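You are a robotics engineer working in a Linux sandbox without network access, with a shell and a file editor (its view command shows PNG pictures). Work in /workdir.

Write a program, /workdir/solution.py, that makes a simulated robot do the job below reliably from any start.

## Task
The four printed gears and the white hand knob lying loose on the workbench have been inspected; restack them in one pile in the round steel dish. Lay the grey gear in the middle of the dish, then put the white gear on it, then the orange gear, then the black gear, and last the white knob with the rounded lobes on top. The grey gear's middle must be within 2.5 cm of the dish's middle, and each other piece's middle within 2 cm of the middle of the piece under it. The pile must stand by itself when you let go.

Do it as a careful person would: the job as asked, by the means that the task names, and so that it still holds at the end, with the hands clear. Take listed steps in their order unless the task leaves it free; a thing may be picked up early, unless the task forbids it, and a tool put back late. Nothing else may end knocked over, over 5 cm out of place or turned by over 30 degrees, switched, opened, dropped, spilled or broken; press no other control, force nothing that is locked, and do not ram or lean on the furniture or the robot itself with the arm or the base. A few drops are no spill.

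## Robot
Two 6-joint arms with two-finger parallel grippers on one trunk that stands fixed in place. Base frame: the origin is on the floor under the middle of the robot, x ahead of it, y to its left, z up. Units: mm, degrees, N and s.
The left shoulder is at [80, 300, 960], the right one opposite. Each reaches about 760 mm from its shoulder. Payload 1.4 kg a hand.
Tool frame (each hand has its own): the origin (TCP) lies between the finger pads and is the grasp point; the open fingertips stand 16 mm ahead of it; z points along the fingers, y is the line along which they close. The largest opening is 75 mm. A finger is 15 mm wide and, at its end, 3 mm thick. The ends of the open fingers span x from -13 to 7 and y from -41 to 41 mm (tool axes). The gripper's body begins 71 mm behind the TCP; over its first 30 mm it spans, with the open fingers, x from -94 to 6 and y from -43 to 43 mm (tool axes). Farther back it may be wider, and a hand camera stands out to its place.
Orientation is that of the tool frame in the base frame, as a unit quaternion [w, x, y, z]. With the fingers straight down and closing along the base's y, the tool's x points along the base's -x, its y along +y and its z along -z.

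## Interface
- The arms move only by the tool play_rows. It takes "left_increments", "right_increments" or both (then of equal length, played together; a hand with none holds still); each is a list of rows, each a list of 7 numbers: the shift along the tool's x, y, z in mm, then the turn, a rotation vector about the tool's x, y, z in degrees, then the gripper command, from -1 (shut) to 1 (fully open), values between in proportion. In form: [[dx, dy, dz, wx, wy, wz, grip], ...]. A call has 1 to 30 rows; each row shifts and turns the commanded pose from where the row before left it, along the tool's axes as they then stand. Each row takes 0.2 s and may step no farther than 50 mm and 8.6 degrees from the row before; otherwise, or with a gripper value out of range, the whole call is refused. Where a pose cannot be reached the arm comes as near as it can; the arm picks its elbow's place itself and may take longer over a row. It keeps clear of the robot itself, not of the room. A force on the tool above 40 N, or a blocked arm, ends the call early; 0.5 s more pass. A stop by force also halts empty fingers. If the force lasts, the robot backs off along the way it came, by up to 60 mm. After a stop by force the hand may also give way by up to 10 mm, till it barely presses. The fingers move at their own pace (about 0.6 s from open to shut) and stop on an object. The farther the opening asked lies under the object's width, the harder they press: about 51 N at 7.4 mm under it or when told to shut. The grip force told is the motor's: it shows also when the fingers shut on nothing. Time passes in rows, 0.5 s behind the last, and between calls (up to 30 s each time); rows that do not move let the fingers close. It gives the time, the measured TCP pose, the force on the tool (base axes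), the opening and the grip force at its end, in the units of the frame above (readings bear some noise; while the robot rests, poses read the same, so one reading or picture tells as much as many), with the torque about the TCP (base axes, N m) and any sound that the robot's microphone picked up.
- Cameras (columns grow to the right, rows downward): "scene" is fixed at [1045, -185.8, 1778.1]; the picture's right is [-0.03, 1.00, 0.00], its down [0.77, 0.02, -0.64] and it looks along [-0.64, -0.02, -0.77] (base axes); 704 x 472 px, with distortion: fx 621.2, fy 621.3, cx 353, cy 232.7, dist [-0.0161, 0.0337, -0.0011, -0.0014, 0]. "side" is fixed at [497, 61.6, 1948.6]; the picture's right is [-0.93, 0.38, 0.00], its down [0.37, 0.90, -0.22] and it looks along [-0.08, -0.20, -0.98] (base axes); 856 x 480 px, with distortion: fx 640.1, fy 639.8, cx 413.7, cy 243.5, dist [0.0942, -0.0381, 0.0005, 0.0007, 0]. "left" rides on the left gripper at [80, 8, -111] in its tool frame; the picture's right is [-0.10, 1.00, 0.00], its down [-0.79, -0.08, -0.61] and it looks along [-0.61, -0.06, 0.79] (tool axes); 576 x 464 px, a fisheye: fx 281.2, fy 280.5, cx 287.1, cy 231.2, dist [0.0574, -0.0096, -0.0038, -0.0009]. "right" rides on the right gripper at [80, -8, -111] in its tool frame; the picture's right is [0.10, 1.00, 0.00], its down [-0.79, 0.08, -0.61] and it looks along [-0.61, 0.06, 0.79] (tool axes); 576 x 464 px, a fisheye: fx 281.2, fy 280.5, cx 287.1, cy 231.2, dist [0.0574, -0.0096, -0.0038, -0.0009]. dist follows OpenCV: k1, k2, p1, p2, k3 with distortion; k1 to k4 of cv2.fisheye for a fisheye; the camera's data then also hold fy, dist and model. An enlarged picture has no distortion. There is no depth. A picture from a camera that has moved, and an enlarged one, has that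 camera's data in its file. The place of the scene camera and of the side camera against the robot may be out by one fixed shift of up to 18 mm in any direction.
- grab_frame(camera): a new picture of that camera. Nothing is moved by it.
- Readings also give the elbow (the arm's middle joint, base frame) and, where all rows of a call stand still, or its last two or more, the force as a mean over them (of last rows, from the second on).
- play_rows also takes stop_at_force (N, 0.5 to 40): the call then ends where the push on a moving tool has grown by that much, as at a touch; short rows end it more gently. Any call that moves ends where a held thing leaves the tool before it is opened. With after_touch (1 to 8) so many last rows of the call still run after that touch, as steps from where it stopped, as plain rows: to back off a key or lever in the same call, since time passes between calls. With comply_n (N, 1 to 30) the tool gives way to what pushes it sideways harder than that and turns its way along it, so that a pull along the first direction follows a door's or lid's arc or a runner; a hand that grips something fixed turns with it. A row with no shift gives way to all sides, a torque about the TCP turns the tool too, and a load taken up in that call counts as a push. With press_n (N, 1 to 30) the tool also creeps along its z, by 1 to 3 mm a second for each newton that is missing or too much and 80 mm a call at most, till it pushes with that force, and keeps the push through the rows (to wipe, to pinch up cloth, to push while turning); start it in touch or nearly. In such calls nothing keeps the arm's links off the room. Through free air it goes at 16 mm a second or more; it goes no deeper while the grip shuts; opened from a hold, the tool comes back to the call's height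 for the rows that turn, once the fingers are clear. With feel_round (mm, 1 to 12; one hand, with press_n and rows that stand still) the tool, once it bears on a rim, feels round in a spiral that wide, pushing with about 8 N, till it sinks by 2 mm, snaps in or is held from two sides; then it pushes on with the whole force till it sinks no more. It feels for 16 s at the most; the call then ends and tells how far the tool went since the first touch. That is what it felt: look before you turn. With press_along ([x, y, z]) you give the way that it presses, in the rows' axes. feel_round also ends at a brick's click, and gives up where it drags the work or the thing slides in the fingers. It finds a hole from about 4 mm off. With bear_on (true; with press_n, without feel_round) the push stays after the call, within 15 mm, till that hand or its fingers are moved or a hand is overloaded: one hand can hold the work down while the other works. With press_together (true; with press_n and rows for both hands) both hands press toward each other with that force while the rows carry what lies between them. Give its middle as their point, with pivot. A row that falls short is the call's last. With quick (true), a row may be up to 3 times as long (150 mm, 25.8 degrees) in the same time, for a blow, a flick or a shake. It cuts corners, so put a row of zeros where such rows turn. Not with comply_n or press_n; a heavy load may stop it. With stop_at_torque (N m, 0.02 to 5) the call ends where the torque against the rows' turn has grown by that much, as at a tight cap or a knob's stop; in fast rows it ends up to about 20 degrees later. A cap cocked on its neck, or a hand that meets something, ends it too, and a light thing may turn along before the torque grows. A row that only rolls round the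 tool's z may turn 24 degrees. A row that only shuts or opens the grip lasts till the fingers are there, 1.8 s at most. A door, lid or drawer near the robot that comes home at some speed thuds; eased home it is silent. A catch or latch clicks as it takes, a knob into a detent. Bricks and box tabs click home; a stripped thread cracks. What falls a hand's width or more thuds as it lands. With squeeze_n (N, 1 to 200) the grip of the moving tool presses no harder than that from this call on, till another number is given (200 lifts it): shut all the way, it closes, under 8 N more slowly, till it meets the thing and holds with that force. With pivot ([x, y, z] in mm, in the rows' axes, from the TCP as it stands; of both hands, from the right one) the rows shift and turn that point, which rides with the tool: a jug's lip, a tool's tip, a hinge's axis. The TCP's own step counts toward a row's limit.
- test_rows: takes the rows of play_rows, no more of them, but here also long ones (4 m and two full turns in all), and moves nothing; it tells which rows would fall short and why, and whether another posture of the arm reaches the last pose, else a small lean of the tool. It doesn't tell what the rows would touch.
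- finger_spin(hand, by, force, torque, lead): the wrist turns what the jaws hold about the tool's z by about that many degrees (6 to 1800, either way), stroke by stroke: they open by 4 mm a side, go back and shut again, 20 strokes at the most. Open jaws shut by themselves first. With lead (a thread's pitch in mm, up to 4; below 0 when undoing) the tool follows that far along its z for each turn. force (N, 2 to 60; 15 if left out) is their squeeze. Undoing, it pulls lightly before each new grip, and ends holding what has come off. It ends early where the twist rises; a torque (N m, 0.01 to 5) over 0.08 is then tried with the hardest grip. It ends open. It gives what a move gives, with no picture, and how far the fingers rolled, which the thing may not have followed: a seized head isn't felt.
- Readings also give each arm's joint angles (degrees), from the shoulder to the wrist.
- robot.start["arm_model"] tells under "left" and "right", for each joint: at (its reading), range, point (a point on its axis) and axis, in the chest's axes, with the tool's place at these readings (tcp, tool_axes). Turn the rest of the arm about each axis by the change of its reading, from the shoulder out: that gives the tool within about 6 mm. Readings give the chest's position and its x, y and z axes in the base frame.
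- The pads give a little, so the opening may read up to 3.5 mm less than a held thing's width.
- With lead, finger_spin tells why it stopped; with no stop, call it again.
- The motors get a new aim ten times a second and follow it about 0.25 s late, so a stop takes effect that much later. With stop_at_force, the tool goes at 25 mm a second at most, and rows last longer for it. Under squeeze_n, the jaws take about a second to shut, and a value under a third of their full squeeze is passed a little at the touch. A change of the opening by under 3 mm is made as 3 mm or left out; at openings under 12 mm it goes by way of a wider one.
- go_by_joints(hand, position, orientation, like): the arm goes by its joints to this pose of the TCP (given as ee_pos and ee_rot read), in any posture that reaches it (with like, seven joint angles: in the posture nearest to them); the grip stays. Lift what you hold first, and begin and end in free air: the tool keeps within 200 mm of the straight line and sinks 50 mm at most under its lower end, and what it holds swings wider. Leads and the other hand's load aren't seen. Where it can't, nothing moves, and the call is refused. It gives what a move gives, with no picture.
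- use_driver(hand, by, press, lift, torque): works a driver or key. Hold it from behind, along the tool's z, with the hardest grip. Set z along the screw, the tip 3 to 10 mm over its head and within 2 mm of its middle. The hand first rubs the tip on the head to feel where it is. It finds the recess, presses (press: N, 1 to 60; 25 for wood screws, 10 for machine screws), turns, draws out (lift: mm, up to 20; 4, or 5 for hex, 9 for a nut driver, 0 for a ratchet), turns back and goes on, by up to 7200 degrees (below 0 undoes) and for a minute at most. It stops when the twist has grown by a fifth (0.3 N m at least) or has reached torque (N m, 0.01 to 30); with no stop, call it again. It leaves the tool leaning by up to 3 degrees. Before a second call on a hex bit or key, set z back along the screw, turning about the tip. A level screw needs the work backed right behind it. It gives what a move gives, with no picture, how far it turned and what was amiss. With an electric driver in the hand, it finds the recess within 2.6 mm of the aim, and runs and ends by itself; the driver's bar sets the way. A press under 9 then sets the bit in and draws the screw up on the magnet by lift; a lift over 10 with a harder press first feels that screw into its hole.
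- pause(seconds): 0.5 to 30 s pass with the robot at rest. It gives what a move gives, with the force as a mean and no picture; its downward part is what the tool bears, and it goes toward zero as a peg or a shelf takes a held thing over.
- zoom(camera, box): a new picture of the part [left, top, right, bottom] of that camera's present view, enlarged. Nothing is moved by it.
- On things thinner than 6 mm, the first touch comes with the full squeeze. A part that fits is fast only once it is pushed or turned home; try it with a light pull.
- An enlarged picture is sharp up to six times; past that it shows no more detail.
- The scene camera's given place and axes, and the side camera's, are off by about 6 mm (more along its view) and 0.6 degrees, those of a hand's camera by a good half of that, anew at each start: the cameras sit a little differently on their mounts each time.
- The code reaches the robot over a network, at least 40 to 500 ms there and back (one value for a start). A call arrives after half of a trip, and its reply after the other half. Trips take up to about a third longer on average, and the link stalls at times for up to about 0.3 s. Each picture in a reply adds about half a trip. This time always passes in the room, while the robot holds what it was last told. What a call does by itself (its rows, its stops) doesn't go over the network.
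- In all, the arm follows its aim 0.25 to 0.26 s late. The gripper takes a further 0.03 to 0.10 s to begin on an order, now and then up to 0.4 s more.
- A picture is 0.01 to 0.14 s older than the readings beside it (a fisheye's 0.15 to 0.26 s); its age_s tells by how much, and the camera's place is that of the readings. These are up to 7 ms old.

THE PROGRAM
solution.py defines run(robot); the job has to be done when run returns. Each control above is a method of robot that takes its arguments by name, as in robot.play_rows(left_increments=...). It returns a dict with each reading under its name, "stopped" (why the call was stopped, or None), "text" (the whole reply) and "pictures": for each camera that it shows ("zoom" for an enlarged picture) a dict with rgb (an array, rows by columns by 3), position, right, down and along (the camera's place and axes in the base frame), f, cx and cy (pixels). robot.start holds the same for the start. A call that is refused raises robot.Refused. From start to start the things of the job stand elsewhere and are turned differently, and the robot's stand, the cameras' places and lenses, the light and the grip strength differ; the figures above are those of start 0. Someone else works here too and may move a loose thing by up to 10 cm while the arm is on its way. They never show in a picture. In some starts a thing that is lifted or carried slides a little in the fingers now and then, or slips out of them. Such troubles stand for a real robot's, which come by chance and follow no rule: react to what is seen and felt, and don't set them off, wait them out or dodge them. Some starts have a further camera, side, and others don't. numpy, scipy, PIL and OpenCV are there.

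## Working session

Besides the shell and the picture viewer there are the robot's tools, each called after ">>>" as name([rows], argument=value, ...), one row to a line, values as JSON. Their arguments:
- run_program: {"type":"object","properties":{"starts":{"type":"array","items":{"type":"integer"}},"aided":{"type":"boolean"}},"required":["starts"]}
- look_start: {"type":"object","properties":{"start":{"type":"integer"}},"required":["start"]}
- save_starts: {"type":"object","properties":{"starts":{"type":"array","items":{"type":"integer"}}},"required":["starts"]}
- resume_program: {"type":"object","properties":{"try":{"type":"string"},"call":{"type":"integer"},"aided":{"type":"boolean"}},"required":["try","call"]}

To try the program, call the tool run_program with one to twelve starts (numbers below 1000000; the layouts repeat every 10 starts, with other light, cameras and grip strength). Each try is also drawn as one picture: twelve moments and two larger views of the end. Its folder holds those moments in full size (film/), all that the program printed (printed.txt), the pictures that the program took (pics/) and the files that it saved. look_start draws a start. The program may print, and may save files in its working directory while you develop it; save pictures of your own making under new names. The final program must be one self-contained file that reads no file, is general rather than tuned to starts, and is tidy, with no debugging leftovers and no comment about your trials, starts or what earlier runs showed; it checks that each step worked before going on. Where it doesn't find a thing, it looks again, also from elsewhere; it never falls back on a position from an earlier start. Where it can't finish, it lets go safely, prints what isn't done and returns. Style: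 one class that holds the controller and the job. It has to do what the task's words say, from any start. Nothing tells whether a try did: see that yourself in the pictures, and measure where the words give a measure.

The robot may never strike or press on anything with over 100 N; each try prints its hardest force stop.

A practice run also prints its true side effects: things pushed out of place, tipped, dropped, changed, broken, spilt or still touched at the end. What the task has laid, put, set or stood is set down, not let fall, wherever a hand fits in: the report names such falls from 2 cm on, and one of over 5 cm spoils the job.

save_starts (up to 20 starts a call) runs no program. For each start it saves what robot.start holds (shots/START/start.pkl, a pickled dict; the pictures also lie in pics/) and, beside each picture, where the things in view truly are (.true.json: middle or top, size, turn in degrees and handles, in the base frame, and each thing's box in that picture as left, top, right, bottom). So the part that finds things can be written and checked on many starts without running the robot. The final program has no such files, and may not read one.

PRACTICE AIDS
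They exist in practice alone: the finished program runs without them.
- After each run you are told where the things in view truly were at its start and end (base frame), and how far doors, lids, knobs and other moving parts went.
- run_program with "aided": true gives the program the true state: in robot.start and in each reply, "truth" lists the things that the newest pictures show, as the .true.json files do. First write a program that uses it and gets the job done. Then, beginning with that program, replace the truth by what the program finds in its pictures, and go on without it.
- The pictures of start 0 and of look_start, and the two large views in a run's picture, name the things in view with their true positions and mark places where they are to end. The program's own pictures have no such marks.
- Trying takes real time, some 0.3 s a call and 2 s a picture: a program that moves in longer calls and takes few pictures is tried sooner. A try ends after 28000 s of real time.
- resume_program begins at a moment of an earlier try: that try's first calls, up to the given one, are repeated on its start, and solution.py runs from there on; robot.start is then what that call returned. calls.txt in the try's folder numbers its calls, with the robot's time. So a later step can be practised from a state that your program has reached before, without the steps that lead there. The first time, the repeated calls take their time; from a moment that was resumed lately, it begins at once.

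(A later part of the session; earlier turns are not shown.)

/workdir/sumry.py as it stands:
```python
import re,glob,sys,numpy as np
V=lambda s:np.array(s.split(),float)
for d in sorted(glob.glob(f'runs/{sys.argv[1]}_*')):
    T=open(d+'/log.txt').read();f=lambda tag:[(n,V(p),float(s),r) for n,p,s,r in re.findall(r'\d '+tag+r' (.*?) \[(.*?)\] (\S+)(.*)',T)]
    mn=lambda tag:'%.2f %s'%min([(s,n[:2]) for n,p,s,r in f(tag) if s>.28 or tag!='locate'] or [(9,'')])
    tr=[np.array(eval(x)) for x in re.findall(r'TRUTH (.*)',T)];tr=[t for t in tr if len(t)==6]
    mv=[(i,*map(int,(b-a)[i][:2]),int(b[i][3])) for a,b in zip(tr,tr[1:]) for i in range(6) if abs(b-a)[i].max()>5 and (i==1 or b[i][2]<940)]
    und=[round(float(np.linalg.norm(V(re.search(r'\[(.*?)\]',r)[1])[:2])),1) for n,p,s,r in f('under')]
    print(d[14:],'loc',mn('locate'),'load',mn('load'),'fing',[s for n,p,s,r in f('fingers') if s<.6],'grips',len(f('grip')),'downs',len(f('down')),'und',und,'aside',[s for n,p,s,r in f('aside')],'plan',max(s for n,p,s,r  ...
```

>>> run_program(starts=[40,44,41,43,47], aided=true)

```text
start 40: the program ran to its end; ended at 446 s after 269 calls; force stops 0; side effects: none; picture: runs/015_start40/film.png
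truly, at the start (base frame, mm): printed gear middle [505.0, -297.0, 931.0], turned -49.0 degrees; scrap dish middle [419.0, -115.0, 941.0], turned 35.0 degrees; printed gear middle [565.0, -186.0, 931.0], turned -4.0 degrees; printed gear middle [501.0, 27.0, 931.0], turned -47.0 degrees; printed gear middle [669.0, -433.0, 931.0], turned 29.0 degrees; printed knob middle [593.0, -1.0, 934.0], turned -57.0 degrees; top bench drawer middle [631.0, -260.0, 743.0], slid to 0.0 (shut 0.0, open 380.0); middle bench drawer middle [631.0, -260.0, 603.0], slid to 0.0 (shut 0.0, open 380.0)
truly, at the end (base frame, mm): printed gear middle [419.0, -115.0, 945.0], turned -21.0 degrees; scrap dish middle [419.0, -115.0, 941.0], turned 35.0 degrees; printed gear middle [420.0, -115.0, 967.0], turned 11.0 degrees; printed gear middle [421.0, -115.0, 989.0], turned -43.0 degrees; printed gear middle [421.0, -114.0, 1011.0], turned 68.0 degrees; printed knob middle [421.0, -116.0, 1036.0], turned -76.0 degrees
truly, parts that move: top bench drawer slides from 0 (shut) to 380 (open) mm: 0 at the start, 0 to 0 on the way, 0 at the end; middle bench drawer slides from 0 (shut) to 380 (open) mm: 0 at the start, 0 to 0 on the way, 0 at the end; cleaner pump slides from 0 (shut) to 13 (open) mm: -0 at the start, -0 to -0 on the way, -0 at the end
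Setback: row 7 steps farther than a row can; nothing moved.
Setback: the black gear seems to have been moved.
Done: the pile stands in the dish.
pile 5 calls 269

start 44: the program ran to its end; ended at 318 s after 219 calls; force stops 0; side effects: none; picture: runs/015_start44/film.png
truly, at the start (base frame, mm): printed gear middle [487.0, -319.0, 931.0], turned 99.0 degrees; scrap dish middle [389.0, -151.0, 941.0], turned 124.0 degrees; printed gear middle [605.0, -278.0, 931.0], turned 102.0 degrees; printed gear middle [530.0, -21.0, 931.0], turned -62.0 degrees; printed gear middle [631.0, -419.0, 931.0], turned -46.0 degrees; printed knob middle [609.0, -91.0, 934.0], turned -31.0 degrees; top bench drawer middle [595.0, -296.0, 743.0], slid to 0.0 (shut 0.0, open 380.0); middle bench drawer middle [595.0, -296.0, 603.0], slid to 0.0 (shut 0.0, open 380.0)
truly, at the end (base frame, mm): printed gear middle [388.0, -151.0, 945.0], turned 125.0 degrees; scrap dish middle [389.0, -151.0, 941.0], turned 124.0 degrees; printed gear middle [388.0, -151.0, 967.0], turned 123.0 degrees; printed gear middle [389.0, -152.0, 989.0], turned -56.0 degrees; printed gear middle [390.0, -151.0, 1011.0], turned -11.0 degrees; printed knob middle [390.0, -151.0, 1036.0], turned -51.0 degrees; pliers middle [494.0, -286.0, 712.0], turned -40.0 degrees
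truly, parts that move: top bench drawer slides from 0 (shut) to 380 (open) mm: 0 at the start, 0 to 0 on the way, 0 at the end; middle bench drawer slides from 0 (shut) to 380 (open) mm: 0 at the start, 0 to 0 on the way, 0 at the end; cleaner pump slides from 0 (shut) to 13 (open) mm: -0 at the start, -0 to -0 on the way, -0 at the end
Done: the pile stands in the dish.
pile 5 calls 219

start 41: the program ran to its end; ended at 386 s after 234 calls; force stops 0; side effects: none; picture: runs/015_start41/film.png
truly, at the start (base frame, mm): printed gear middle [544.0, -22.0, 931.0], turned -89.0 degrees; scrap dish middle [411.0, 88.0, 941.0], turned -40.0 degrees; printed gear middle [600.0, 47.0, 931.0], turned 125.0 degrees; printed gear middle [565.0, 203.0, 931.0], turned -109.0 degrees; printed gear middle [709.0, -140.0, 931.0], turned -161.0 degrees; printed knob middle [680.0, 228.0, 934.0], turned 175.0 degrees; cross screwdriver middle [675.0, 67.0, 719.0], turned -47.0 degrees; top bench drawer middle [666.0, -13.0, 743.0], slid to 0.0 (shut 0.0, open 380.0)
truly, at the end (base frame, mm): printed gear middle [409.0, 87.0, 945.0], turned -70.0 degrees; scrap dish middle [411.0, 88.0, 941.0], turned -40.0 degrees; printed gear middle [410.0, 88.0, 967.0], turned 141.0 degrees; printed gear middle [411.0, 86.0, 989.0], turned -130.0 degrees; printed gear middle [410.0, 87.0, 1011.0], turned -129.0 degrees; printed knob middle [409.0, 85.0, 1036.0], turned 150.0 degrees
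truly, parts that move: top bench drawer slides from 0 (shut) to 380 (open) mm: 0 at the start, 0 to 0 on the way, 0 at the end; middle bench drawer slides from 0 (shut) to 380 (open) mm: 0 at the start, 0 to 0 on the way, 0 at the end; cleaner pump slides from 0 (shut) to 13 (open) mm: -0 at the start, -0 to -0 on the way, -0 at the end
Done: the pile stands in the dish.
pile 5 calls 234

start 43: the program ran to its end; ended at 363 s after 239 calls; force stops 0; side effects: none; picture: runs/015_start43/film.png
truly, at the start (base frame, mm): printed gear middle [544.0, 165.0, 931.0], turned 146.0 degrees; scrap dish middle [479.0, 312.0, 941.0], turned 57.0 degrees; printed gear middle [697.0, 304.0, 931.0], turned 139.0 degrees; printed gear middle [559.0, 523.0, 931.0], turned 38.0 degrees; printed gear middle [672.0, 63.0, 931.0], turned -78.0 degrees; printed knob middle [617.0, 406.0, 934.0], turned 140.0 degrees
truly, at the end (base frame, mm): printed gear middle [477.0, 312.0, 945.0], turned 144.0 degrees; scrap dish middle [479.0, 312.0, 941.0], turned 57.0 degrees; printed gear middle [479.0, 313.0, 967.0], turned 159.0 degrees; printed gear middle [480.0, 312.0, 989.0], turned 16.0 degrees; printed gear middle [481.0, 311.0, 1011.0], turned -58.0 degrees; printed knob middle [481.0, 311.0, 1036.0], turned 154.0 degrees
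truly, parts that move: top bench drawer slides from 0 (shut) to 380 (open) mm: 0 at the start, 0 to 0 on the way, 0 at the end; middle bench drawer slides from 0 (shut) to 380 (open) mm: 0 at the start, 0 to 0 on the way, 0 at the end; cleaner pump slides from 0 (shut) to 13 (open) mm: -0 at the start, -0 to -0 on the way, -0 at the end
Setback: the grey gear is not where it was.
Done: the pile stands in the dish.
pile 5 calls 239

start 47: the program ran to its end; ended at 371 s after 231 calls; force stops 0; side effects: none; picture: runs/015_start47/film.png
truly, at the start (base frame, mm): printed gear middle [554.0, -305.0, 931.0], turned -153.0 degrees; scrap dish middle [443.0, -159.0, 941.0], turned -54.0 degrees; printed gear middle [609.0, -244.0, 931.0], turned -46.0 degrees; printed gear middle [527.0, -36.0, 931.0], turned 112.0 degrees; printed gear middle [704.0, -374.0, 931.0], turned 157.0 degrees; printed knob middle [651.0, -28.0, 934.0], turned 47.0 degrees; top bench drawer middle [666.0, -296.0, 743.0], slid to 0.0 (shut 0.0, open 380.0)
truly, at the end (base frame, mm): printed gear middle [442.0, -160.0, 945.0], turned -145.0 degrees; scrap dish middle [443.0, -159.0, 941.0], turned -54.0 degrees; printed gear middle [443.0, -159.0, 967.0], turned -44.0 degrees; printed gear middle [443.0, -160.0, 989.0], turned 114.0 degrees; printed gear middle [443.0, -160.0, 1011.0], turned -178.0 degrees; printed knob middle [444.0, -159.0, 1036.0], turned 78.0 degrees
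truly, parts that move: top bench drawer slides from 0 (shut) to 380 (open) mm: 0 at the start, 0 to 0 on the way, 0 at the end; middle bench drawer slides from 0 (shut) to 380 (open) mm: 0 at the start, 0 to 0 on the way, 0 at the end; cleaner pump slides from 0 (shut) to 13 (open) mm: -0 at the start, -0 to -0 on the way, -0 at the end; desk lamp switch slides from 0 (shut) to 2 (open) mm: -0 at the start, -0 to -0 on the way, -0 at the end
Done: the pile stands in the dish.
pile 5 calls 231
```

```bash
cd /workdir; python3 sumry.py 015; grep -n -B14 -A12 "SETBACK" runs/015_start40/log.txt | cut -c1-190 | head -120; cat src/e_kin.py
```

```text
40 loc 0.41 di load 0.45 bl fing [] grips 5 downs 5 und [0.9, 0.3, 0.6, 0.1, 0.6] aside [0.9, 2.09] plan 134.75 SETBACKx2 
41 loc 0.43 di load 0.51 gr fing [0.47] grips 5 downs 5 und [0.4, 0.0, 0.0, 0.0, 0.6] aside [2.52] plan 0.61 slidex2 [(4, -19, 13, 0), (5, -17, -11, 0)]
43 loc 0.39 di load 0.42 gr fing [0.53, 0.58] grips 5 downs 5 und [0.5, 0.0, 0.2, 0.3, 1.0] aside [4.86] plan 0.94 SETBACKx1 slidex2 [(0, 100, 3, 0), (2, -13, 27, 0), (4, -19, 17, 0)]
44 loc 0.44 or load 0.49 bl fing [] grips 5 downs 5 und [1.6, 0.0, 0.1, 0.4, 1.9] aside [3.53] plan 0.67 
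47 loc 0.47 di load 0.52 bl fing [] grips 5 downs 6 und [0.7, 0.0, 0.1, 0.1, 1.6] aside [4.79] plan 1.18 slidex2 [(4, -13, 23, 0), (5, -28, -17, 0)]
30-21 27 tint grey gear [ 512.5 -273.9  920. ] 0.16  
31-21 27 tint black gear [ 673.3 -406.8  920. ] 0.28  
32-21 27 tint white gear [ 571.4 -166.2  920. ] 0.1  
33-22 44   move right [ 413.2 -190.  1129.9] err [ 0.6 -1.   0.4  0.2 -0.1 -0.5]
34-24 45 fingers None [ 4.4  1.  -4.2] 0.77  
35-25 45 bench orange gear [510.8  30.4 927.1] 0.68 d [  2.4 -11.6   7.1] tilt [ 1.3 -0. ] #12
36-27 45 bench knob [593.4   2.5 925.7] 0.69  #13
37-27 45 tint knob [600.3   7.8 920. ] 0.0  
38-28 45 bench white gear [ 650.4 -431.3  916.7] 0.74  #14
39-29 45 bench white gear [ 493.1 -289.5  919.1] 0.65  #15
40-29 45 tint black gear [ 645.9 -428.7  920. ] 1.78  
41-29 45 tint white gear [ 492.4 -289.2  920. ] 16.94  
42-30 66   move right [ 281.2 -455.1 1029.9] err [ 0.1  0.9  2.5 -0.1 -0.4  0. ]
43-30 66 plan grey gear [ 508.2 -277.4  948.1] 134.75 lean 39 head 39 
44:33 80 SETBACK Refused: row 7 steps farther than a row can; nothing moved
45-34 80 TRUTH [(505, -297, 931, 0), (419, -115, 941, 0), (565, -186, 931, 0), (501, 27, 931, 0), (669, -433, 931, 0), (593, -1, 934, 0)]
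46-36 83   move left [ 342.8   26.3 1049.6] err [ 0.4  0.5 -3.4  0.1  0.1  0.1]
47-38 90   move left [ 281.2  454.7 1029.9] err [ 0.2 -0.5 -1.1 -0.5  0.5  0.3]
48-39 90 TRUTH [(505, -297, 931, 0), (419, -115, 941, 0), (565, -186, 931, 0), (501, 27, 931, 0), (669, -433, 931, 0), (593, -1, 934, 0)]
49-40 90 bench dish [ 430.7 -105.4  911. ] 0.62  #16
50-40 90 tint dish [427.9 -95.5 920. ] 0.0  
51-41 90 bench knob [604.1   5.4 910.3] 0.6  #17
52-41 90 tint knob [598.6  14.2 920. ] 0.0  
53-42 90 bench grey gear [513.2  32.2 908.7] 0.65  #18
54-43 90 bench grey gear [ 518.1 -291.5  907.1] 0.65  #19
55-44 90 bench grey gear [ 681.  -424.6  908.7] 0.75  #20
56-45 90 bench grey gear [ 578.1 -181.2  907.4] 0.67  #21
--
190-165 278    nudge [ 0.7  0.1 -3. ] got [ 0.5  0.  -1.4] F [2.2, 2.1, 2.6] J3 91.9
191-166 279    nudge [ 0.3  0.1 -2.1] got [ 0.3  0.  -0.8] F [1.2, 0.8, 0.5] J3 92.1
192-168 280 locate white gear [429.  -96.2 955.8] 0.59 d [-0.2 -0.  -0.2] tilt [0.  0.1] #64
193-168 280 load orange gear [429.1 -96.3 978.8] 0.62 inhand [ 3.8  0.2 13.2] tilt [-0.2  0.7] gap 22.6 #65
194-168 280 down orange gear [-0.1 -0.1  0.8] 0.76  
195-170 284    nudge [ 0.  0. 10.] got [-0.1 -0.2  8. ] F [-1.0, -0.7, -2.0] J3 90.9
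196-171 285    nudge [ 0.  0. 13.] got [ 0.   0.8 13.8] F [1.7, 0.7, -0.2] J3 87.9
197-173 286 locate orange gear [429.5 -95.9 978.2] 0.59 d [0.4 0.4 0.2] tilt [-0.2  0. ] #66
198-173 286 under white gear [428.5 -96.1 955.8] 0.54 d [-0.6  0.  -0.2] tilt [0.1 0. ] #67
199-173 286 plan black gear [ 638.8 -426.6  947.8] 0.35 lean 43 head -12 
200-174 294   move right [ 638.8 -426.6 1002.8] err [-0.2  2.3  4.8 -0.4 -0.4  0.6]
201-176 295 fingers None [ 0.1 -0.  -0.1] 0.73  
202-176 295 locate black gear [ 678.4 -420.5  921.1] 0.68 d [33.6  7.4  1.1] tilt [-0.3 -0.2] #68
203-176 295 shade black gear [-81.9 -19.6   0. ] 0.04  
204:176 295 SETBACK RuntimeError: the black gear seems to have been moved
205-177 295 TRUTH [(419, -115, 945, 0), (419, -115, 941, 0), (420, -115, 967, 0), (421, -115, 989, 0), (669, -433, 931, 0), (593, -1, 934, 0)]
206-179 301   move right [ 638.6 -424.4 1017.5] err [ 0.6  0.8  4.5 -0.1 -0.6  0.1]
207-180 306   move right [ 281.2 -455.1 1029.9] err [ 3.3 -0.4 -1.5 -0.2 -0.1 -0.1]
208-181 306 bench dish [ 430.7 -104.9  911.4] 0.53 d [ 2.8 -9.4 -8.6] tilt [ 0.4 -0.2] #69
209-182 306 pile orange gear [ 433.7 -110.9  964.6] 0.72 d [  4.1 -14.6 -13.4] tilt [ 0.4 -0.2] #70
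210-182 306 aside orange gear [ 433.7 -110.9  964.6] 0.9  
211-183 306 TRUTH [(419, -115, 945, 0), (419, -115, 941, 0), (420, -115, 967, 0), (421, -115, 989, 0), (669, -433, 931, 0), (593, -1, 934, 0)]
212-184 306 bench knob [604.2   5.2 910.2] 0.59  #71
213-184 306 tint knob [598.6  14.2 920. ] 0.0  
214-185 306 bench black gear [ 680.9 -424.2  909. ] 0.75  #72
215-185 306 tint black gear [ 673.3 -406.8  920. ] 0.05  
216-185 306 plan black gear [ 666.7 -405.6  947.3] 0.4 lean 47 head -10 
# ---------------------------------------------------------------- arm kinematics

def make_linkage(model, chest):
    """Reduces the robot's arm model to a turning column, two links and a three-axis wrist."""
    moving = [i for i, (low, high) in enumerate(model["range"]) if high > low]
    points = apply(chest, np.array(model["point"])[moving])
    axes = np.array(model["axis"])[moving] @ chest[:3, :3].T
    tool = chest @ make_pose(model["tcp"], np.array(model["tool_axes"]).T)
    wrist = points[5] + axes[5] * ((points[4] - points[5]) @ axes[5])
    across = unit(np.cross(UP, wrist - points[0]))
    natural = [UP, across, across, across, np.cross(across, tool[:3, 2]), tool[:3, 2]]
    linkage = SimpleNamespace(
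        column=np.r_[points[0, :2], points[1, 2]], offset=np.linalg.norm((points[1] - points[0])[:2]),
        lengths=np.linalg.norm([points[2] - points[1], points[3] - points[2], wrist - points[3]], axis=1),
        wrist=apply(inverse(tool), wrist), signs=np.sign((axes * natural).sum(1)), zero=np.zeros(6),
        limits=np.array(model["range"])[moving])
    linkage.zero = np.array(model["at"])[moving] - joint_angles(linkage, tool)[0]
    return linkage


def joint_angles(linkage, tool):
    """The joint angles of the elbow-up posture, and the mm by which the arm could stretch farther."""
    upper, fore, hand = linkage.lengths
    wrist, z = apply(tool, linkage.wrist) - linkage.column, tool[:3, 2]
    swing = np.arctan2(wrist[1], wrist[0])
    out, across = np.array([np.cos(swing), np.sin(swing), 0]), np.array([-np.sin(swing), np.cos(swing), 0])
    pitch = np.arctan2(z @ out, z[2]) % (2 * np.pi)
    r, h = wrist @ out - linkage.offset - hand * np.sin(pitch), wrist[2] - hand * np.cos(pitch)
    elbow = np.arccos(np.clip((r * r + h * h - upper ** 2 - fore ** 2) / (2 * upper * fore), -1, 1))
    shoulder = np.arctan2(r, h) - np.arctan2(fore * np.sin(elbow), upper + fore * np.cos(elbow))
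    hinge = out * np.cos(pitch) - UP * np.sin(pitch)
    angles = [swing, shoulder, elbow, pitch - shoulder - elbow, -np.arcsin(np.clip(z @ across, -1, 1)),
              np.arctan2(-hinge @ tool[:3, 1], hinge @ tool[:3, 0])]
    return linkage.zero + linkage.signs * np.degrees(angles), upper + fore - np.hypot(r, h)


def tool_pose(linkage, angles):
    swing, shoulder, elbow, bend, sway, roll = (angles - linkage.zero) * linkage.signs
    pitches = np.radians(np.cumsum([shoulder, elbow, bend]))
    wrist = [linkage.offset + linkage.lengths @ np.sin(pitches), 0, linkage.lengths @ np.cos(pitches)]
    rotation = turn([0, 0, swing]) @ Rotation.from_euler(
        "YXZ", [shoulder + elbow + bend, sway, roll], degrees=True).as_matrix()
    return make_pose(linkage.column + turn([0, 0, swing]) @ wrist - rotation @ linkage.wrist, rotation)


def within_reach(linkage, tool, spare=2.0):
    """The pose itself, or one near it that keeps a little room to the ends of the arm's travel."""
    for _ in range(4):
        angles, stretch = joint_angles(linkage, tool)
        tool = shifted(tool, max(0.0, spare - stretch) * unit((linkage.column - tool[:3, 3]) * [1, 1, 0]))
    return tool_pose(linkage, np.clip(angles, linkage.limits[:, 0] + 2, linkage.limits[:, 1] - 2))


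def pose_error(tool, goal):
    return np.r_[goal[:3, 3] - tool[:3, 3], turn_vector(goal[:3, :3] @ tool[:3, :3].T)]


def fine_step(linkage, angles, error):
    """Joint steps for a small move that spare the shoulder, which sticks and slips the most. The turn
    about the elbow's axis is what gives way for it."""
    tool = tool_pose(linkage, angles)
    jacobian = np.array([pose_error(tool, tool_pose(linkage, angles + 0.1 * joint)) for joint in np.eye(6)]).T / 0.1
    weights = np.eye(6)
    weights[3:, 3:] -= 0.85 * np.outer(jacobian[3:, 2], jacobian[3:, 2])
    weighted = weights @ jacobian * [1, 0, 1, 1, 1, 1]
    return np.linalg.solve(weighted.T @ weighted + 1e-3 * np.eye(6), weighted.T @ weights @ error)
```

```bash
cd /workdir; cat src/b_cam.py src/c_shape.py src/d_fit.py src/f_plan.py; cat ed.py
```

```text
# ---------------------------------------------------------------- cameras

def camera_axes(picture):
    return np.array([picture["right"], picture["down"], picture["along"]], float)


def project(picture, points):
    """Pixel coordinates of base frame points."""
    local = (np.asarray(points, float) - picture["position"]) @ camera_axes(picture).T
    x, y, z = local[..., 0], local[..., 1], local[..., 2]
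    k = picture.get("dist")
    if picture.get("model") == "fisheye":
        r = np.hypot(x, y) + 1e-9
        t = np.arctan2(r, z)
        scale = t * np.polyval([k[3], k[2], k[1], k[0], 1], np.minimum(t, 1.4) ** 2) / r
        x, y = x * scale, y * scale
    else:
        x, y = x / np.maximum(z, 1.0), y / np.maximum(z, 1.0)
        if k is not None:
            r2 = np.minimum(x * x + y * y, 1.5)
            radial = np.polyval([k[4], k[1], k[0], 1], r2)
            x, y = (x * radial + 2 * k[2] * x * y + k[3] * (r2 + 2 * x * x),
                    y * radial + 2 * k[3] * x * y + k[2] * (r2 + 2 * y * y))
    return np.stack([picture["cx"] + picture["f"] * x,
                     picture["cy"] + picture.get("fy", picture["f"]) * y], -1)


def pixel_rays(view, pixels):
    """Rays of unit depth through pixels of a distortion-free view."""
    flat = (np.asarray(pixels, float) - [view["cx"], view["cy"]]) / view["f"]
    return flat @ camera_axes(view)[:2] + view["along"]


def in_frame(picture, pixels, margin=0):
    rows, columns = picture["rgb"].shape[:2]
    return np.all((pixels >= margin) & (pixels <= [columns - 1 - margin, rows - 1 - margin]), -1)


def sample(image, pixels):
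    """Bilinear samples of an image at a 2-D array of pixel coordinates."""
    return cv2.remap(image, pixels.astype(np.float32), None, cv2.INTER_LINEAR,
                     borderMode=cv2.BORDER_REPLICATE)


def aimed_view(picture, centre, half, scale):
    """Resamples a picture to an upright pinhole view of `half` mm around a point, at `scale` px/mm,
    and adds the structure tensor of its colour gradients."""
    position = np.asarray(picture["position"], float)
    along = unit(centre - position)
    right = unit(np.cross(along, [1e-3, 0, 1]))
    size = 2 * int(half * scale) + 1
    view = dict(position=position, right=right, down=np.cross(along, right), along=along,
                f=scale * np.linalg.norm(centre - position), cx=size // 2, cy=size // 2, scale=scale)
    grid = np.dstack(np.meshgrid(np.arange(size), np.arange(size)))
    pixels = project(picture, position + 100 * pixel_rays(view, grid))
    source = picture["rgb"].astype(np.float32)
    shrink = np.linalg.norm(pixels[size // 2, size // 2 + 1] - pixels[size // 2, size // 2])
    if shrink > 1.3:
        source = cv2.GaussianBlur(source, (0, 0), 0.4 * min(shrink, 10))
    view["rgb"] = sample(source, pixels)
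    view["valid"] = in_frame(picture, pixels, 1).astype(np.float32)
    tone = 16 * np.sqrt(cv2.GaussianBlur(view["rgb"], (0, 0), 0.8 + 0.15 * scale) + 4)
    gx, gy = (cv2.Sobel(tone, cv2.CV_32F, *order, scale=1 / 8) for order in ((1, 0), (0, 1)))
    view["tensor"] = np.dstack([(gx * gx).mean(2), (gx * gy).mean(2), (gy * gy).mean(2)])
    view["light"] = (tone * tone).mean(2)
    view["tensor"] *= view["valid"][..., None]
    energy = (view["tensor"][..., 0] + view["tensor"][..., 2])[view["valid"] > 0]
    view["grain"] = max(0.25, float(np.sqrt(np.percentile(energy, 35)))) if energy.size else 1.0
    return view


def edge_evidence(tensor, nx, ny, grain):
    """Gradient strength along a normal, and how far (0 to 1) it speaks for an edge with that normal."""
    xx, xy, yy = tensor[..., 0], tensor[..., 1], tensor[..., 2]
    across = np.maximum(xx * nx * nx + 2 * xy * nx * ny + yy * ny * ny, 0)
    return np.sqrt(across), across / (across + (3 * grain) ** 2) * (across / (xx + yy + 1e-9)) ** 3


# ---------------------------------------------------------------- shapes (origin: middle of the foot)

def outline(repeats, profile):
    """Polygon made of a repeated run of (degrees, radius) corners."""
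    polar = np.array([(a + k * 360 / repeats, r) for k in range(repeats) for a, r in profile])
    angles = np.radians(polar[:, 0])
    return polar[:, 1:] * np.c_[np.cos(angles), np.sin(angles)]


def circle(radius):
    return outline(int(np.clip(3 * radius, 16, 96)), [(0, radius)])


def line_samples(starts, ends, spacing=2.5):
    """Rows of point, direction and length for short pieces of straight lines."""
    rows = [np.zeros((0, 7))]
    for a, b in zip(starts, ends):
        length = np.linalg.norm(b - a)
        n = max(1, round(length / spacing))
        points = a + np.outer((np.arange(n) + 0.5) / n, b - a)
        rows.append(np.c_[points, np.tile([*unit(b - a), length / n], (n, 1))])
    return np.vstack(rows)


def ring_samples(polygon, height, spacing=2.5):
    corners = np.c_[polygon, np.full(len(polygon), height)]
    return line_samples(corners, np.roll(corners, -1, 0), spacing)


def make_piece(body, body_top, hub_radius, height, period, bore=None, flare=0.0):
    """A flat body with a round hub on it, whose foot may flare out. Each is a prism: its outline at
    the foot, the heights of foot and top, and the scale of the outline at the top."""
    prisms = [(body, 0.0, body_top, 1.0),
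              (circle(hub_radius + flare), body_top, height, hub_radius / (hub_radius + flare))]
    rings = [ring_samples(polygon * scale, z) for polygon, low, high, taper in prisms
             for z, scale in ((low, 1.0), (high, taper))]
    if bore:
        rings += [ring_samples(circle(bore), z) for z in (0.0, height)]
    radii = np.linalg.norm(body, axis=1)
    profile = np.interp(np.radians(np.arange(-180, 180.5, 0.5)),
                        np.arctan2(body[:, 1], body[:, 0]), radii, period=2 * np.pi)
    return SimpleNamespace(prisms=prisms, edges=np.vstack(rings), profile=profile, radius=radii.max(),
                           core=radii.min(), body_top=body_top, hub_radius=hub_radius,
                           height=height, period=period)


def make_dish(rings, floor):
    """A dish that shows as (radius, height) rings: the rim, the wall's lower end outside, and inside."""
    edges = np.vstack([ring_samples(circle(radius), height, 5) for radius, height in rings])
    return SimpleNamespace(prisms=[], edges=edges, radius=rings[0][0], height=rings[0][1],
                           wall=(rings[1][0] + rings[2][0]) / 2, floor=floor, period=0)


GEAR = make_piece(outline(18, [(-6.3, 26.0), (-2.25, 31.0), (2.25, 31.0), (6.3, 26.0)]),
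                  body_top=12.0, hub_radius=12.0, height=22.0, period=20, bore=5.0)
KNOB = make_piece(outline(6, [(a, 21 + 3 * np.cos(np.radians(6 * a))) for a in np.arange(-30, 30, 7.5)]),
                  body_top=13.6, hub_radius=9.1, height=27.7, period=60, flare=0.75)
DISH = make_dish([(73.5, 42.0), (64.5, 10.5), (63.5, 11.2)], floor=14.0)
SHAPES = {**dict.fromkeys(TINTS, GEAR), "knob": KNOB, "dish": DISH}
FINGER_OUTLINE = np.array([[9.5, 14.9, -38.4], [7.3, 6.3, -14.2], [7.2, 1.6, 12.8],
                           [4.2, 0.2, 16.5], [-7.7, 0.0, 15.1], [-36.9, 0.9, -20.4]])


def middle(shape, pose):
    return apply(pose, [0, 0, shape.height / 2])


def sight_lines(points, eye, pose, reach):
    """Points along the lines of sight from model points toward the eye, in a body's own frame."""
    back = inverse(pose)
    points, eye = apply(back, points), apply(back, eye)
    steps = np.r_[0.7:8:0.9, 8:reach:2.0]
    return (points[:, None] + unit(eye - points)[:, None] * steps[:, None]).transpose(2, 0, 1)


def hidden_by(shape, pose, points, eye):
    """Which points a piece or the dish hides from the eye."""
    if not shape.prisms:
        local, eye = apply(inverse(pose), points), apply(inverse(pose), eye)
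        rays = unit(eye - local)
        at_rim = local + rays * ((shape.height - local[:, 2]) / np.maximum(rays[:, 2], 1e-3))[:, None]
        span = (at_rim - local)[:, :2]
        share = np.clip(-(local[:, :2] * span).sum(1) / ((span * span).sum(1) + 1e-9), 0, 1)
        nearest = np.linalg.norm(local[:, :2] + share[:, None] * span, axis=1)
        within = np.linalg.norm(local[:, :2], axis=1) < shape.wall
        through_mouth = np.linalg.norm(at_rim[:, :2], axis=1) < shape.radius - 2
        behind = through_mouth | (nearest < shape.wall)
        return (local[:, 2] < shape.height - 1) & np.where(within, ~through_mouth, behind)
    x, y, z = sight_lines(points, eye, pose, 76)
    rim = shape.profile[np.rint(2 * np.degrees(np.arctan2(y, x))).astype(int) + 360]
    solid = np.hypot(x, y) < np.where(z < shape.body_top - 0.05, rim, shape.hub_radius) - 0.3
    return (solid & (z > 0.05) & (z < shape.height - 0.05)).any(1)


def hidden_by_fingers(tool, gap, points, eye):
    x, y, z = sight_lines(points, eye, tool, 110)
    back = 17 - z
    return ((back > 0) & (x < 8) & (x > -13 - 0.9 * back)
            & (abs(y) > gap / 2 - 1) & (abs(y) < gap / 2 + 5 + 0.45 * back)).any(1)


def visible_edges(shape, pose, eye, hide=None):
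    """The edge samples of a shape, in its own frame, that the eye can see."""
    local_eye = apply(inverse(pose), eye)
    edges = [shape.edges]
    for polygon, low, high, taper in shape.prisms:
        side = unit(np.roll(polygon, -1, 0) - polygon)
        facing = ((local_eye[:2] - polygon) * np.c_[side[:, 1], -side[:, 0]]).sum(1) > 0
        sharp = (side * np.roll(side, 1, 0)).sum(1) < 0.86
        corners = polygon[(facing != np.roll(facing, 1)) | (facing & sharp)]
        feet = np.c_[corners, np.full(len(corners), low)]
        ridges = feet * [taper - 1, taper - 1, 0] + (high - low) * UP
        edges += [np.c_[feet + share * ridges, unit(ridges), np.full(len(feet), (high - low) / 4)]
                  for share in (0.2, 0.5, 0.8)]
    edges = np.vstack(edges)
    points = apply(pose, edges[:, :3])
    seen = ~hidden_by(shape, pose, points, eye)
    if hide is not None:
        seen[seen] = ~hide(points[seen], eye)
    return edges[seen]


def project_edges(view, edges, pose):
    """Pixels, image normals and image lengths of edge samples."""
    pixels = project(view, apply(pose, edges[:, :3]))
    along = project(view, apply(pose, edges[:, :3] + 0.1 * edges[:, 3:6])) - pixels
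    return pixels, unit(along)[:, ::-1] * [1, -1], 10 * np.linalg.norm(along, axis=1) * edges[:, 6]


# ---------------------------------------------------------------- fitting shapes to pictures

LOOSE = (30, 30, 30, 4, 4, 30)        # how far a fit may stray: mm along, then degrees about the base axes
LEVEL = (30, 30, 30, 0.3, 0.3, 30)
STANDING = (30, 30, 5, 1, 1, 30)


def direction_maps(view, bins=8):
    """Edge evidence for each of a few edge directions, less what any direction would find there."""
    angles = np.arange(bins) * np.pi / bins
    maps = np.array([cv2.GaussianBlur(
        edge_evidence(view["tensor"], float(np.cos(a)), float(np.sin(a)), view["grain"])[1], (0, 0), 0.8)
        for a in angles])
    return maps - 0.5 * np.roll(maps, bins // 2, 0) - 0.5 * maps.mean(0)


def slide_shape(view, shape, poses, reach, hide=None, peaks=1):
    """Slides the shape's edges across a view, by up to `reach` mm, from each of some poses.
    Returns the best places as (score, pose), best first."""
    span = int(reach * view["scale"])
    maps = np.pad(direction_maps(view), ((0, 0), (span, span), (span, span)))
    windows = np.lib.stride_tricks.sliding_window_view(maps, (2 * span + 1,) * 2, axis=(1, 2))
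    found = []
    for pose in poses:
        pixels, normals, lengths = project_edges(view, visible_edges(shape, pose, view["position"], hide), pose)
        bins = np.rint(np.arctan2(normals[:, 1], normals[:, 0]) / np.pi * len(maps)).astype(int) % len(maps)
        score = np.zeros(windows.shape[-2:], np.float32)
        shares = (lengths / (lengths.sum() + 1e-9)).astype(np.float32)
        for i in np.flatnonzero(in_frame(view, pixels)):
            score += shares[i] * windows[bins[i], round(pixels[i, 1]), round(pixels[i, 0])]
        depth = (middle(shape, pose) - view["position"]) @ view["along"]
        for _ in range(peaks):
            _, best, _, at = cv2.minMaxLoc(score)
            shift = (np.array(at) - span) @ camera_axes(view)[:2] * depth / view["f"]
            found.append((best, shifted(pose, shift)))
            cv2.circle(score, at, int(0.6 * shape.radius * view["scale"]), -1.0, -1)
    return sorted(found, key=lambda item: -item[0])


def match_edges(view, pixels, normals, window):
    """Offset along its normal, and evidence, of the picture's edge that suits each sample best."""
    offsets = np.arange(-np.ceil(window) - 1, np.ceil(window) + 1.5, 0.5)
    probes = pixels[:, None] + normals[:, None] * offsets[:, None]
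    strength, evidence = edge_evidence(sample(view["tensor"], probes), normals[:, :1], normals[:, 1:], view["grain"])
    strength *= sample(view["light"], probes)       # or blur would pull each edge toward its dark side
    before, here, after = strength[:, :-4], strength[:, 2:-2], strength[:, 4:]
    peak = (here >= strength[:, 1:-3]) & (here > strength[:, 3:-1]) & (2 * here > before + after)
    evidence, offsets = evidence[:, 2:-2] * peak, offsets[2:-2]
    pick = np.arange(len(pixels)), np.argmax(evidence * here ** 0.3 * np.exp(-(offsets / window) ** 2), 1)
    fraction = (after - before)[pick] / (2 * np.maximum((2 * here - before - after)[pick], 1e-6))
    return offsets[pick[1]] + np.clip(fraction, -0.5, 0.5), evidence[pick]


def align_edges(view, edges_at, pose, prior, slack, windows):
    """Moves a pose until the edges given by `edges_at(pose)` lie on those of the view. `slack` holds how
    far it may stray from the prior pose: mm along, then degrees about the base axes. Returns the pose
    and the share of the edges that the picture bears out."""
    support = 0.0
    for window in windows:
        edges = edges_at(pose)
        if len(edges) < 12:
            return pose, 0.0
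        window = max(window * view["scale"], 1.5)
        for _ in range(3):
            pixels, normals, lengths = project_edges(view, edges, pose)
            offset, evidence = match_edges(view, pixels, normals, window)
            points = apply(pose, edges[:, :3])
            depth = (points - view["position"]) @ view["along"]
            slope = ((pixels - [view["cx"], view["cy"]]) * normals).sum(1)
            by_shift = np.c_[view["f"] * normals, -slope] @ camera_axes(view) / depth[:, None]
            jacobian = np.c_[by_shift, np.radians(np.cross(points - pose[:3, 3], by_shift))]
            weight = evidence * lengths / (1 + (offset / (0.4 * window)) ** 2) ** 2 / (view["scale"] * window)
            stray = np.r_[pose[:3, 3] - prior[:3, 3], turn_vector(turn_between(prior[:3, 2], pose[:3, 2]))]
            stiffness = np.asarray(slack, float) ** -2
            step = np.linalg.solve((jacobian.T * weight) @ jacobian + np.diag(stiffness),
                                   jacobian.T @ (weight * offset) - stiffness * stray)
            pose = turned(shifted(pose, step[:3]), turn(step[3:]))
        shown = lengths * sample(view["valid"], pixels[None])[0] * in_frame(view, pixels)
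        close = np.exp(-(offset / max(1.0, 0.45 * view["scale"])) ** 2)
        support = float((shown * evidence * close).sum() / max(shown.sum(), 0.6 * lengths.sum()))
    return pose, support


def spins(shape, count):
    """Turns about a shape's own axis that cover its symmetry."""
    return [make_pose(rotation=turn([0, 0, a])) for a in np.unique(np.arange(count) * shape.period / count)]


def fit_shape(picture, shape, guess, reach, depth=0.0, tilt=0.0, hide=None, slack=LOOSE):
    """Finds a shape within `reach` mm across the view, `depth` mm along it and `tilt` degrees of a
    guess, from coarse to fine. Returns the pose and its support."""
    eye, centre = np.asarray(picture["position"], float), middle(shape, guess)
    distance, along = np.linalg.norm(centre - eye), unit(centre - eye)
    extent = (shape.radius + 8) / np.sqrt(1 - min(0.7, shape.radius / distance))
    size = np.sqrt(GEAR.radius / shape.radius)

    def best_fit(view, starts, windows):
        fits = [align_edges(view, lambda pose: visible_edges(shape, pose, eye, hide), start, guess, slack, windows)
                for start in starts]
        strays = np.array([np.linalg.norm(middle(shape, pose) - centre) for pose, _ in fits])
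        supports = np.array([support for _, support in fits]) * (strays < 1.1 * reach + 0.04 * distance + 3)
        best = np.argmax(supports - 0.008 * np.minimum(strays, 5))
        return fits[best][0], supports[best]

    coarse = aimed_view(picture, centre, extent + reach, 1.1 * size)
    depths = np.linspace(-depth, depth, 2 * round(depth / (0.06 * distance)) + 1) * (depth > 0.03 * distance)
    tilts = np.linspace(-tilt, tilt, 2 * round(tilt / 4) + 1)
    poses = [turned(shifted(guess, d * along), turn(t * coarse["right"])) @ spin
             for d, t, spin in itertools.product(depths, tilts, spins(shape, 4 if shape is GEAR else 6))]
    starts = [pose for _, pose in slide_shape(coarse, shape, poses, reach, hide)[:6]]
    pose, _ = best_fit(aimed_view(picture, centre, extent + reach, 2.0 * size), starts + [guess],
                       np.array([3.0, 2.0, 1.2]) / size)
    starts = [shifted(pose, share * min(distance, 200) * along) for share in (-0.04, 0, 0.04)]
    return best_fit(aimed_view(picture, middle(shape, pose), extent, 4.0 * size ** 2), starts + [guess],
                    np.array([1.8, 1.2, 0.8, 0.5]) / size ** 2)


def at_height(pose, shape, eye, height):
    """The pose slid along the line of sight until the shape's middle is at that height."""
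    ray = middle(shape, pose) - eye
    return shifted(pose, ray * (height - middle(shape, pose)[2]) / ray[2])


def bench_grid(size):
    """The middles of squares that cover the part of the bench within the arms' reach."""
    axes = [np.linspace(low, high, 2 * round((high - low) / size) + 1)[1::2] for low, high in WORK_AREA]
    return np.array(list(itertools.product(*axes, [BENCH])))


def bench_candidates(picture, shapes):
    """For each shape, the poses on the bench that look most like it, best first. The bench is searched
    in tiles that are small enough for a shape to look alike all over them."""
    eye = np.asarray(picture["position"], float)
    size = min(200.0, (eye[2] - BENCH) / 4)
    tiles = bench_grid(size)
    found = [[] for _ in shapes]
    for tile in tiles[in_frame(picture, project(picture, tiles), -40) & ((tiles - eye) @ picture["along"] > 0)]:
        view = aimed_view(picture, tile + 12 * UP, 0.72 * size + DISH.radius, 0.75)
        for shape, places in zip(shapes, found):
            poses = [make_pose(tile) @ spin for spin in spins(shape, 4)]
            places += [(score, at_height(pose, shape, eye, BENCH + shape.height / 2))
                       for score, pose in slide_shape(view, shape, poses, 0.72 * size, peaks=int(size / 40))]
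    ranked = [[] for _ in shapes]
    for places, kept in zip(found, ranked):
        for _, pose in sorted(places, key=FIRST, reverse=True)[:150]:
            if all(level_distance(pose, other) > 30 for other in kept):
                kept.append(pose)
    return ranked


def colour_at(picture, points):
    """Log brightness and log red-to-blue ratio at each of the points that lie in the picture."""
    pixels = project(picture, points)
    rgb = sample(picture["rgb"], pixels[None])[0][in_frame(picture, pixels)] + 4.0
    return np.c_[np.log(rgb.mean(1)), np.log(rgb[:, 0] / rgb[:, 2])]


def gear_tint(picture, pose, bench_spots, hide=None):
    """The colour of a gear's face as against the wood around some spots of the bench."""
    eye = np.asarray(picture["position"], float)
    ring = np.vstack([circle(18), circle(22)])
    side = GEAR.body_top if (eye - pose[:3, 3]) @ pose[:3, 2] > 0 else 0.0
    face = apply(pose, np.c_[ring, np.full(len(ring), side)])
    seen = ~(hidden_by(GEAR, pose, face, eye) | (hide(face, eye) if hide else False))
    around = np.vstack([spot[:2] + circle(r) for spot in bench_spots for r in (50, 70)])
    wood = colour_at(picture, np.c_[around, np.full(len(around), BENCH)])
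    wood = wood[wood @ [1, 2] >= np.median(wood @ [1, 2])]
    return np.median(colour_at(picture, face[seen] if seen.any() else face), 0) - np.median(wood, 0)


def tint_misfits(tint, names):
    return np.array([np.sum(((tint - TINTS[name]) / [0.12, 0.04]) ** 2) for name in names])


def finger_edges(gap):
    """Edge samples of the fingers' outline as the hand's camera sees it, in the tool frame."""
    lines = [(FINGER_OUTLINE + [0, gap / 2, 0]) * [1, side, 1] for side in (1, -1)]
    return np.vstack([line_samples(line[:-1], line[1:], 2.0) for line in lines])


def fit_fingers(picture, tool, gap):
    """The tool's pose as the picture of its own camera shows it, and the support."""
    view, edges = aimed_view(picture, tool[:3, 3], 60, 4.0), finger_edges(gap)
    starts = [shifted(tool, np.array(offset) @ camera_axes(view))
              for offset in itertools.product(range(-9, 10, 3), range(-9, 10, 3), (-8, 0, 8))]
    return max((align_edges(view, lambda _: edges, start, tool, [6, 6, 6, 0.2, 0.2, 0.2], (2.5, 1.2, 0.6))
                for start in starts), key=lambda fit: fit[1])


# ---------------------------------------------------------------- room for the hand

@functools.lru_cache
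def hand_points(side, gap):
    """Points on the outside of the hand, in the tool frame: fingers, body, camera strut and camera."""
    y = gap / 2
    lines = [[(7.5, y + 2, 15), (10, y + 15, -38), (6, 45, -71), (6, 50, -101), (6, 0, -101), (6, 0, -71)],
             [(-8, y + 2, 15), (-94, 45, -71)], [(-5, 0, -101), (-5, 0, -200)]]
    lines = [np.array(line, float) * [1, mirror, 1] for line in lines for mirror in (1, -1)]
    lines.append(np.array([(0, 0, -128), (88, 8 * side, -120)], float))
    camera = make_pose((86, 8.6 * side, -119), turn([0, 0, 6 * side]) @ turn([0, -38, 0]))
    housing = apply(camera, list(itertools.product((-13, 13), (-13, 0, 13), (-10, 10))))
    return np.vstack([line_samples(line[:-1], line[1:], 9)[:, :3] for line in lines]
                     + [line[:1] for line in lines] + [housing])


def obstacle(shape, pose):
    """An upright tube that contains a thing: x, y, inner and outer radius, height of the top."""
    if shape is DISH:
        return [*pose[:2, 3], shape.wall - 2, shape.radius + 3, pose[2, 3] + DISH.height]
    return [*middle(shape, pose)[:2], -np.inf, shape.radius, apply(pose, shape.edges[:, :3])[:, 2].max()]


def obstacle_gaps(points, obstacles):
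    """How far each point lies beside, and above, each obstacle."""
    distance = np.linalg.norm(points[:, None, :2] - obstacles[:, :2], axis=2)
    return np.maximum(distance - obstacles[:, 3], obstacles[:, 2] - distance), points[:, 2:] - obstacles[:, 4]


def clearance(points, obstacles):
    return float(np.maximum(*obstacle_gaps(points, obstacles)).min(initial=100.0))


def lift_to_clear(points, obstacles, margin):
    beside, above = obstacle_gaps(points, obstacles)
    return float((margin - above)[beside < margin].max(initial=0.0))


def hub_grip(shape, heading, lean):
    """The tool's pose for gripping the hub of a piece that stands at the origin, fingertips on its face."""
    rotation, slope = tool_rotation(heading, lean), np.tan(np.radians(lean))
    ahead = min(2 * (1 / slope - slope), 7 * np.cos(np.radians(lean)))
    corner = shape.body_top * UP - turn([0, 0, heading]) @ [ahead, 0, 0]
    return make_pose(corner - rotation @ [6.5, 0, 15.5], rotation)


def hub_share(shape, in_hand):
    """The share of a piece's hub, by height, that lies between the finger pads."""
    x, _, z = apply(in_hand, np.outer(np.linspace(shape.body_top, shape.height, 20), UP)).T
    return float(np.mean((x < 7) & (z < 15.5) & (x > -7 - 0.8 * (15.5 - z))))


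def hub_press(point, heading, lean, roll):
    """The pose of a tool, rolled onto its side for a longer reach, whose shut fingertips rest on a point."""
    rotation = tool_rotation(heading, lean) @ turn([0, 0, roll])
    return make_pose(point - rotation @ [3, 2.5 * np.sign(roll), 14], rotation)


def tightness(room, comfortable):
    """A cost that is 1 at a comfortable amount of room and rises steeply as the room runs out."""
    return (comfortable / max(room, 1.0)) ** 2 + 10 * max(0.0, 1.0 - room)


def arm_balls(linkage, tool):
    """Centres of balls, about 50 mm in radius, that fill an arm."""
    swing, shoulder, elbow = ((joint_angles(linkage, tool)[0] - linkage.zero) * linkage.signs)[:3]
    pitches = np.radians([shoulder, shoulder + elbow])
    links = linkage.lengths[:2, None] * np.c_[np.sin(pitches), [0, 0], np.cos(pitches)]
    joints = np.vstack([linkage.column, linkage.column + np.cumsum(links, 0) @ turn([0, 0, swing]).T,
                        apply(tool, [linkage.wrist, [-35, 0, -55]])])
    return np.vstack([line_samples(joints[:-1], joints[1:], 25)[:, :3], joints])


def sight_gaps(balls, points, eye):
    """For each point, how near its line of sight comes to the centre of any ball."""
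    return np.linalg.norm(np.cross(unit(points - eye)[:, None], balls - eye), axis=2).min(1)


def sub(p,*pairs):
    p='/workdir/src/'+p;s=open(p).read()
    for a,b in zip(pairs[::2],pairs[1::2]):
        assert s.count(a)==1,(s.count(a),a);s=s.replace(a,b)
    open(p,'w').write(s)
def fn(p,name,new):
    """replace a whole function/method"""
    import re
    p='/workdir/src/'+p;s=open(p).read()
    m=re.search(r'^( *)def '+name+r'\(.*\n(?:\1 .*\n|\n(?=\1 ))*',s,flags=re.M);assert m,name
    e=m.end()
    if not new:
        while s[e:e+1]=='\n': e+=1
    open(p,'w').write(s[:m.start()]+new.lstrip('\n')+s[e:])
```

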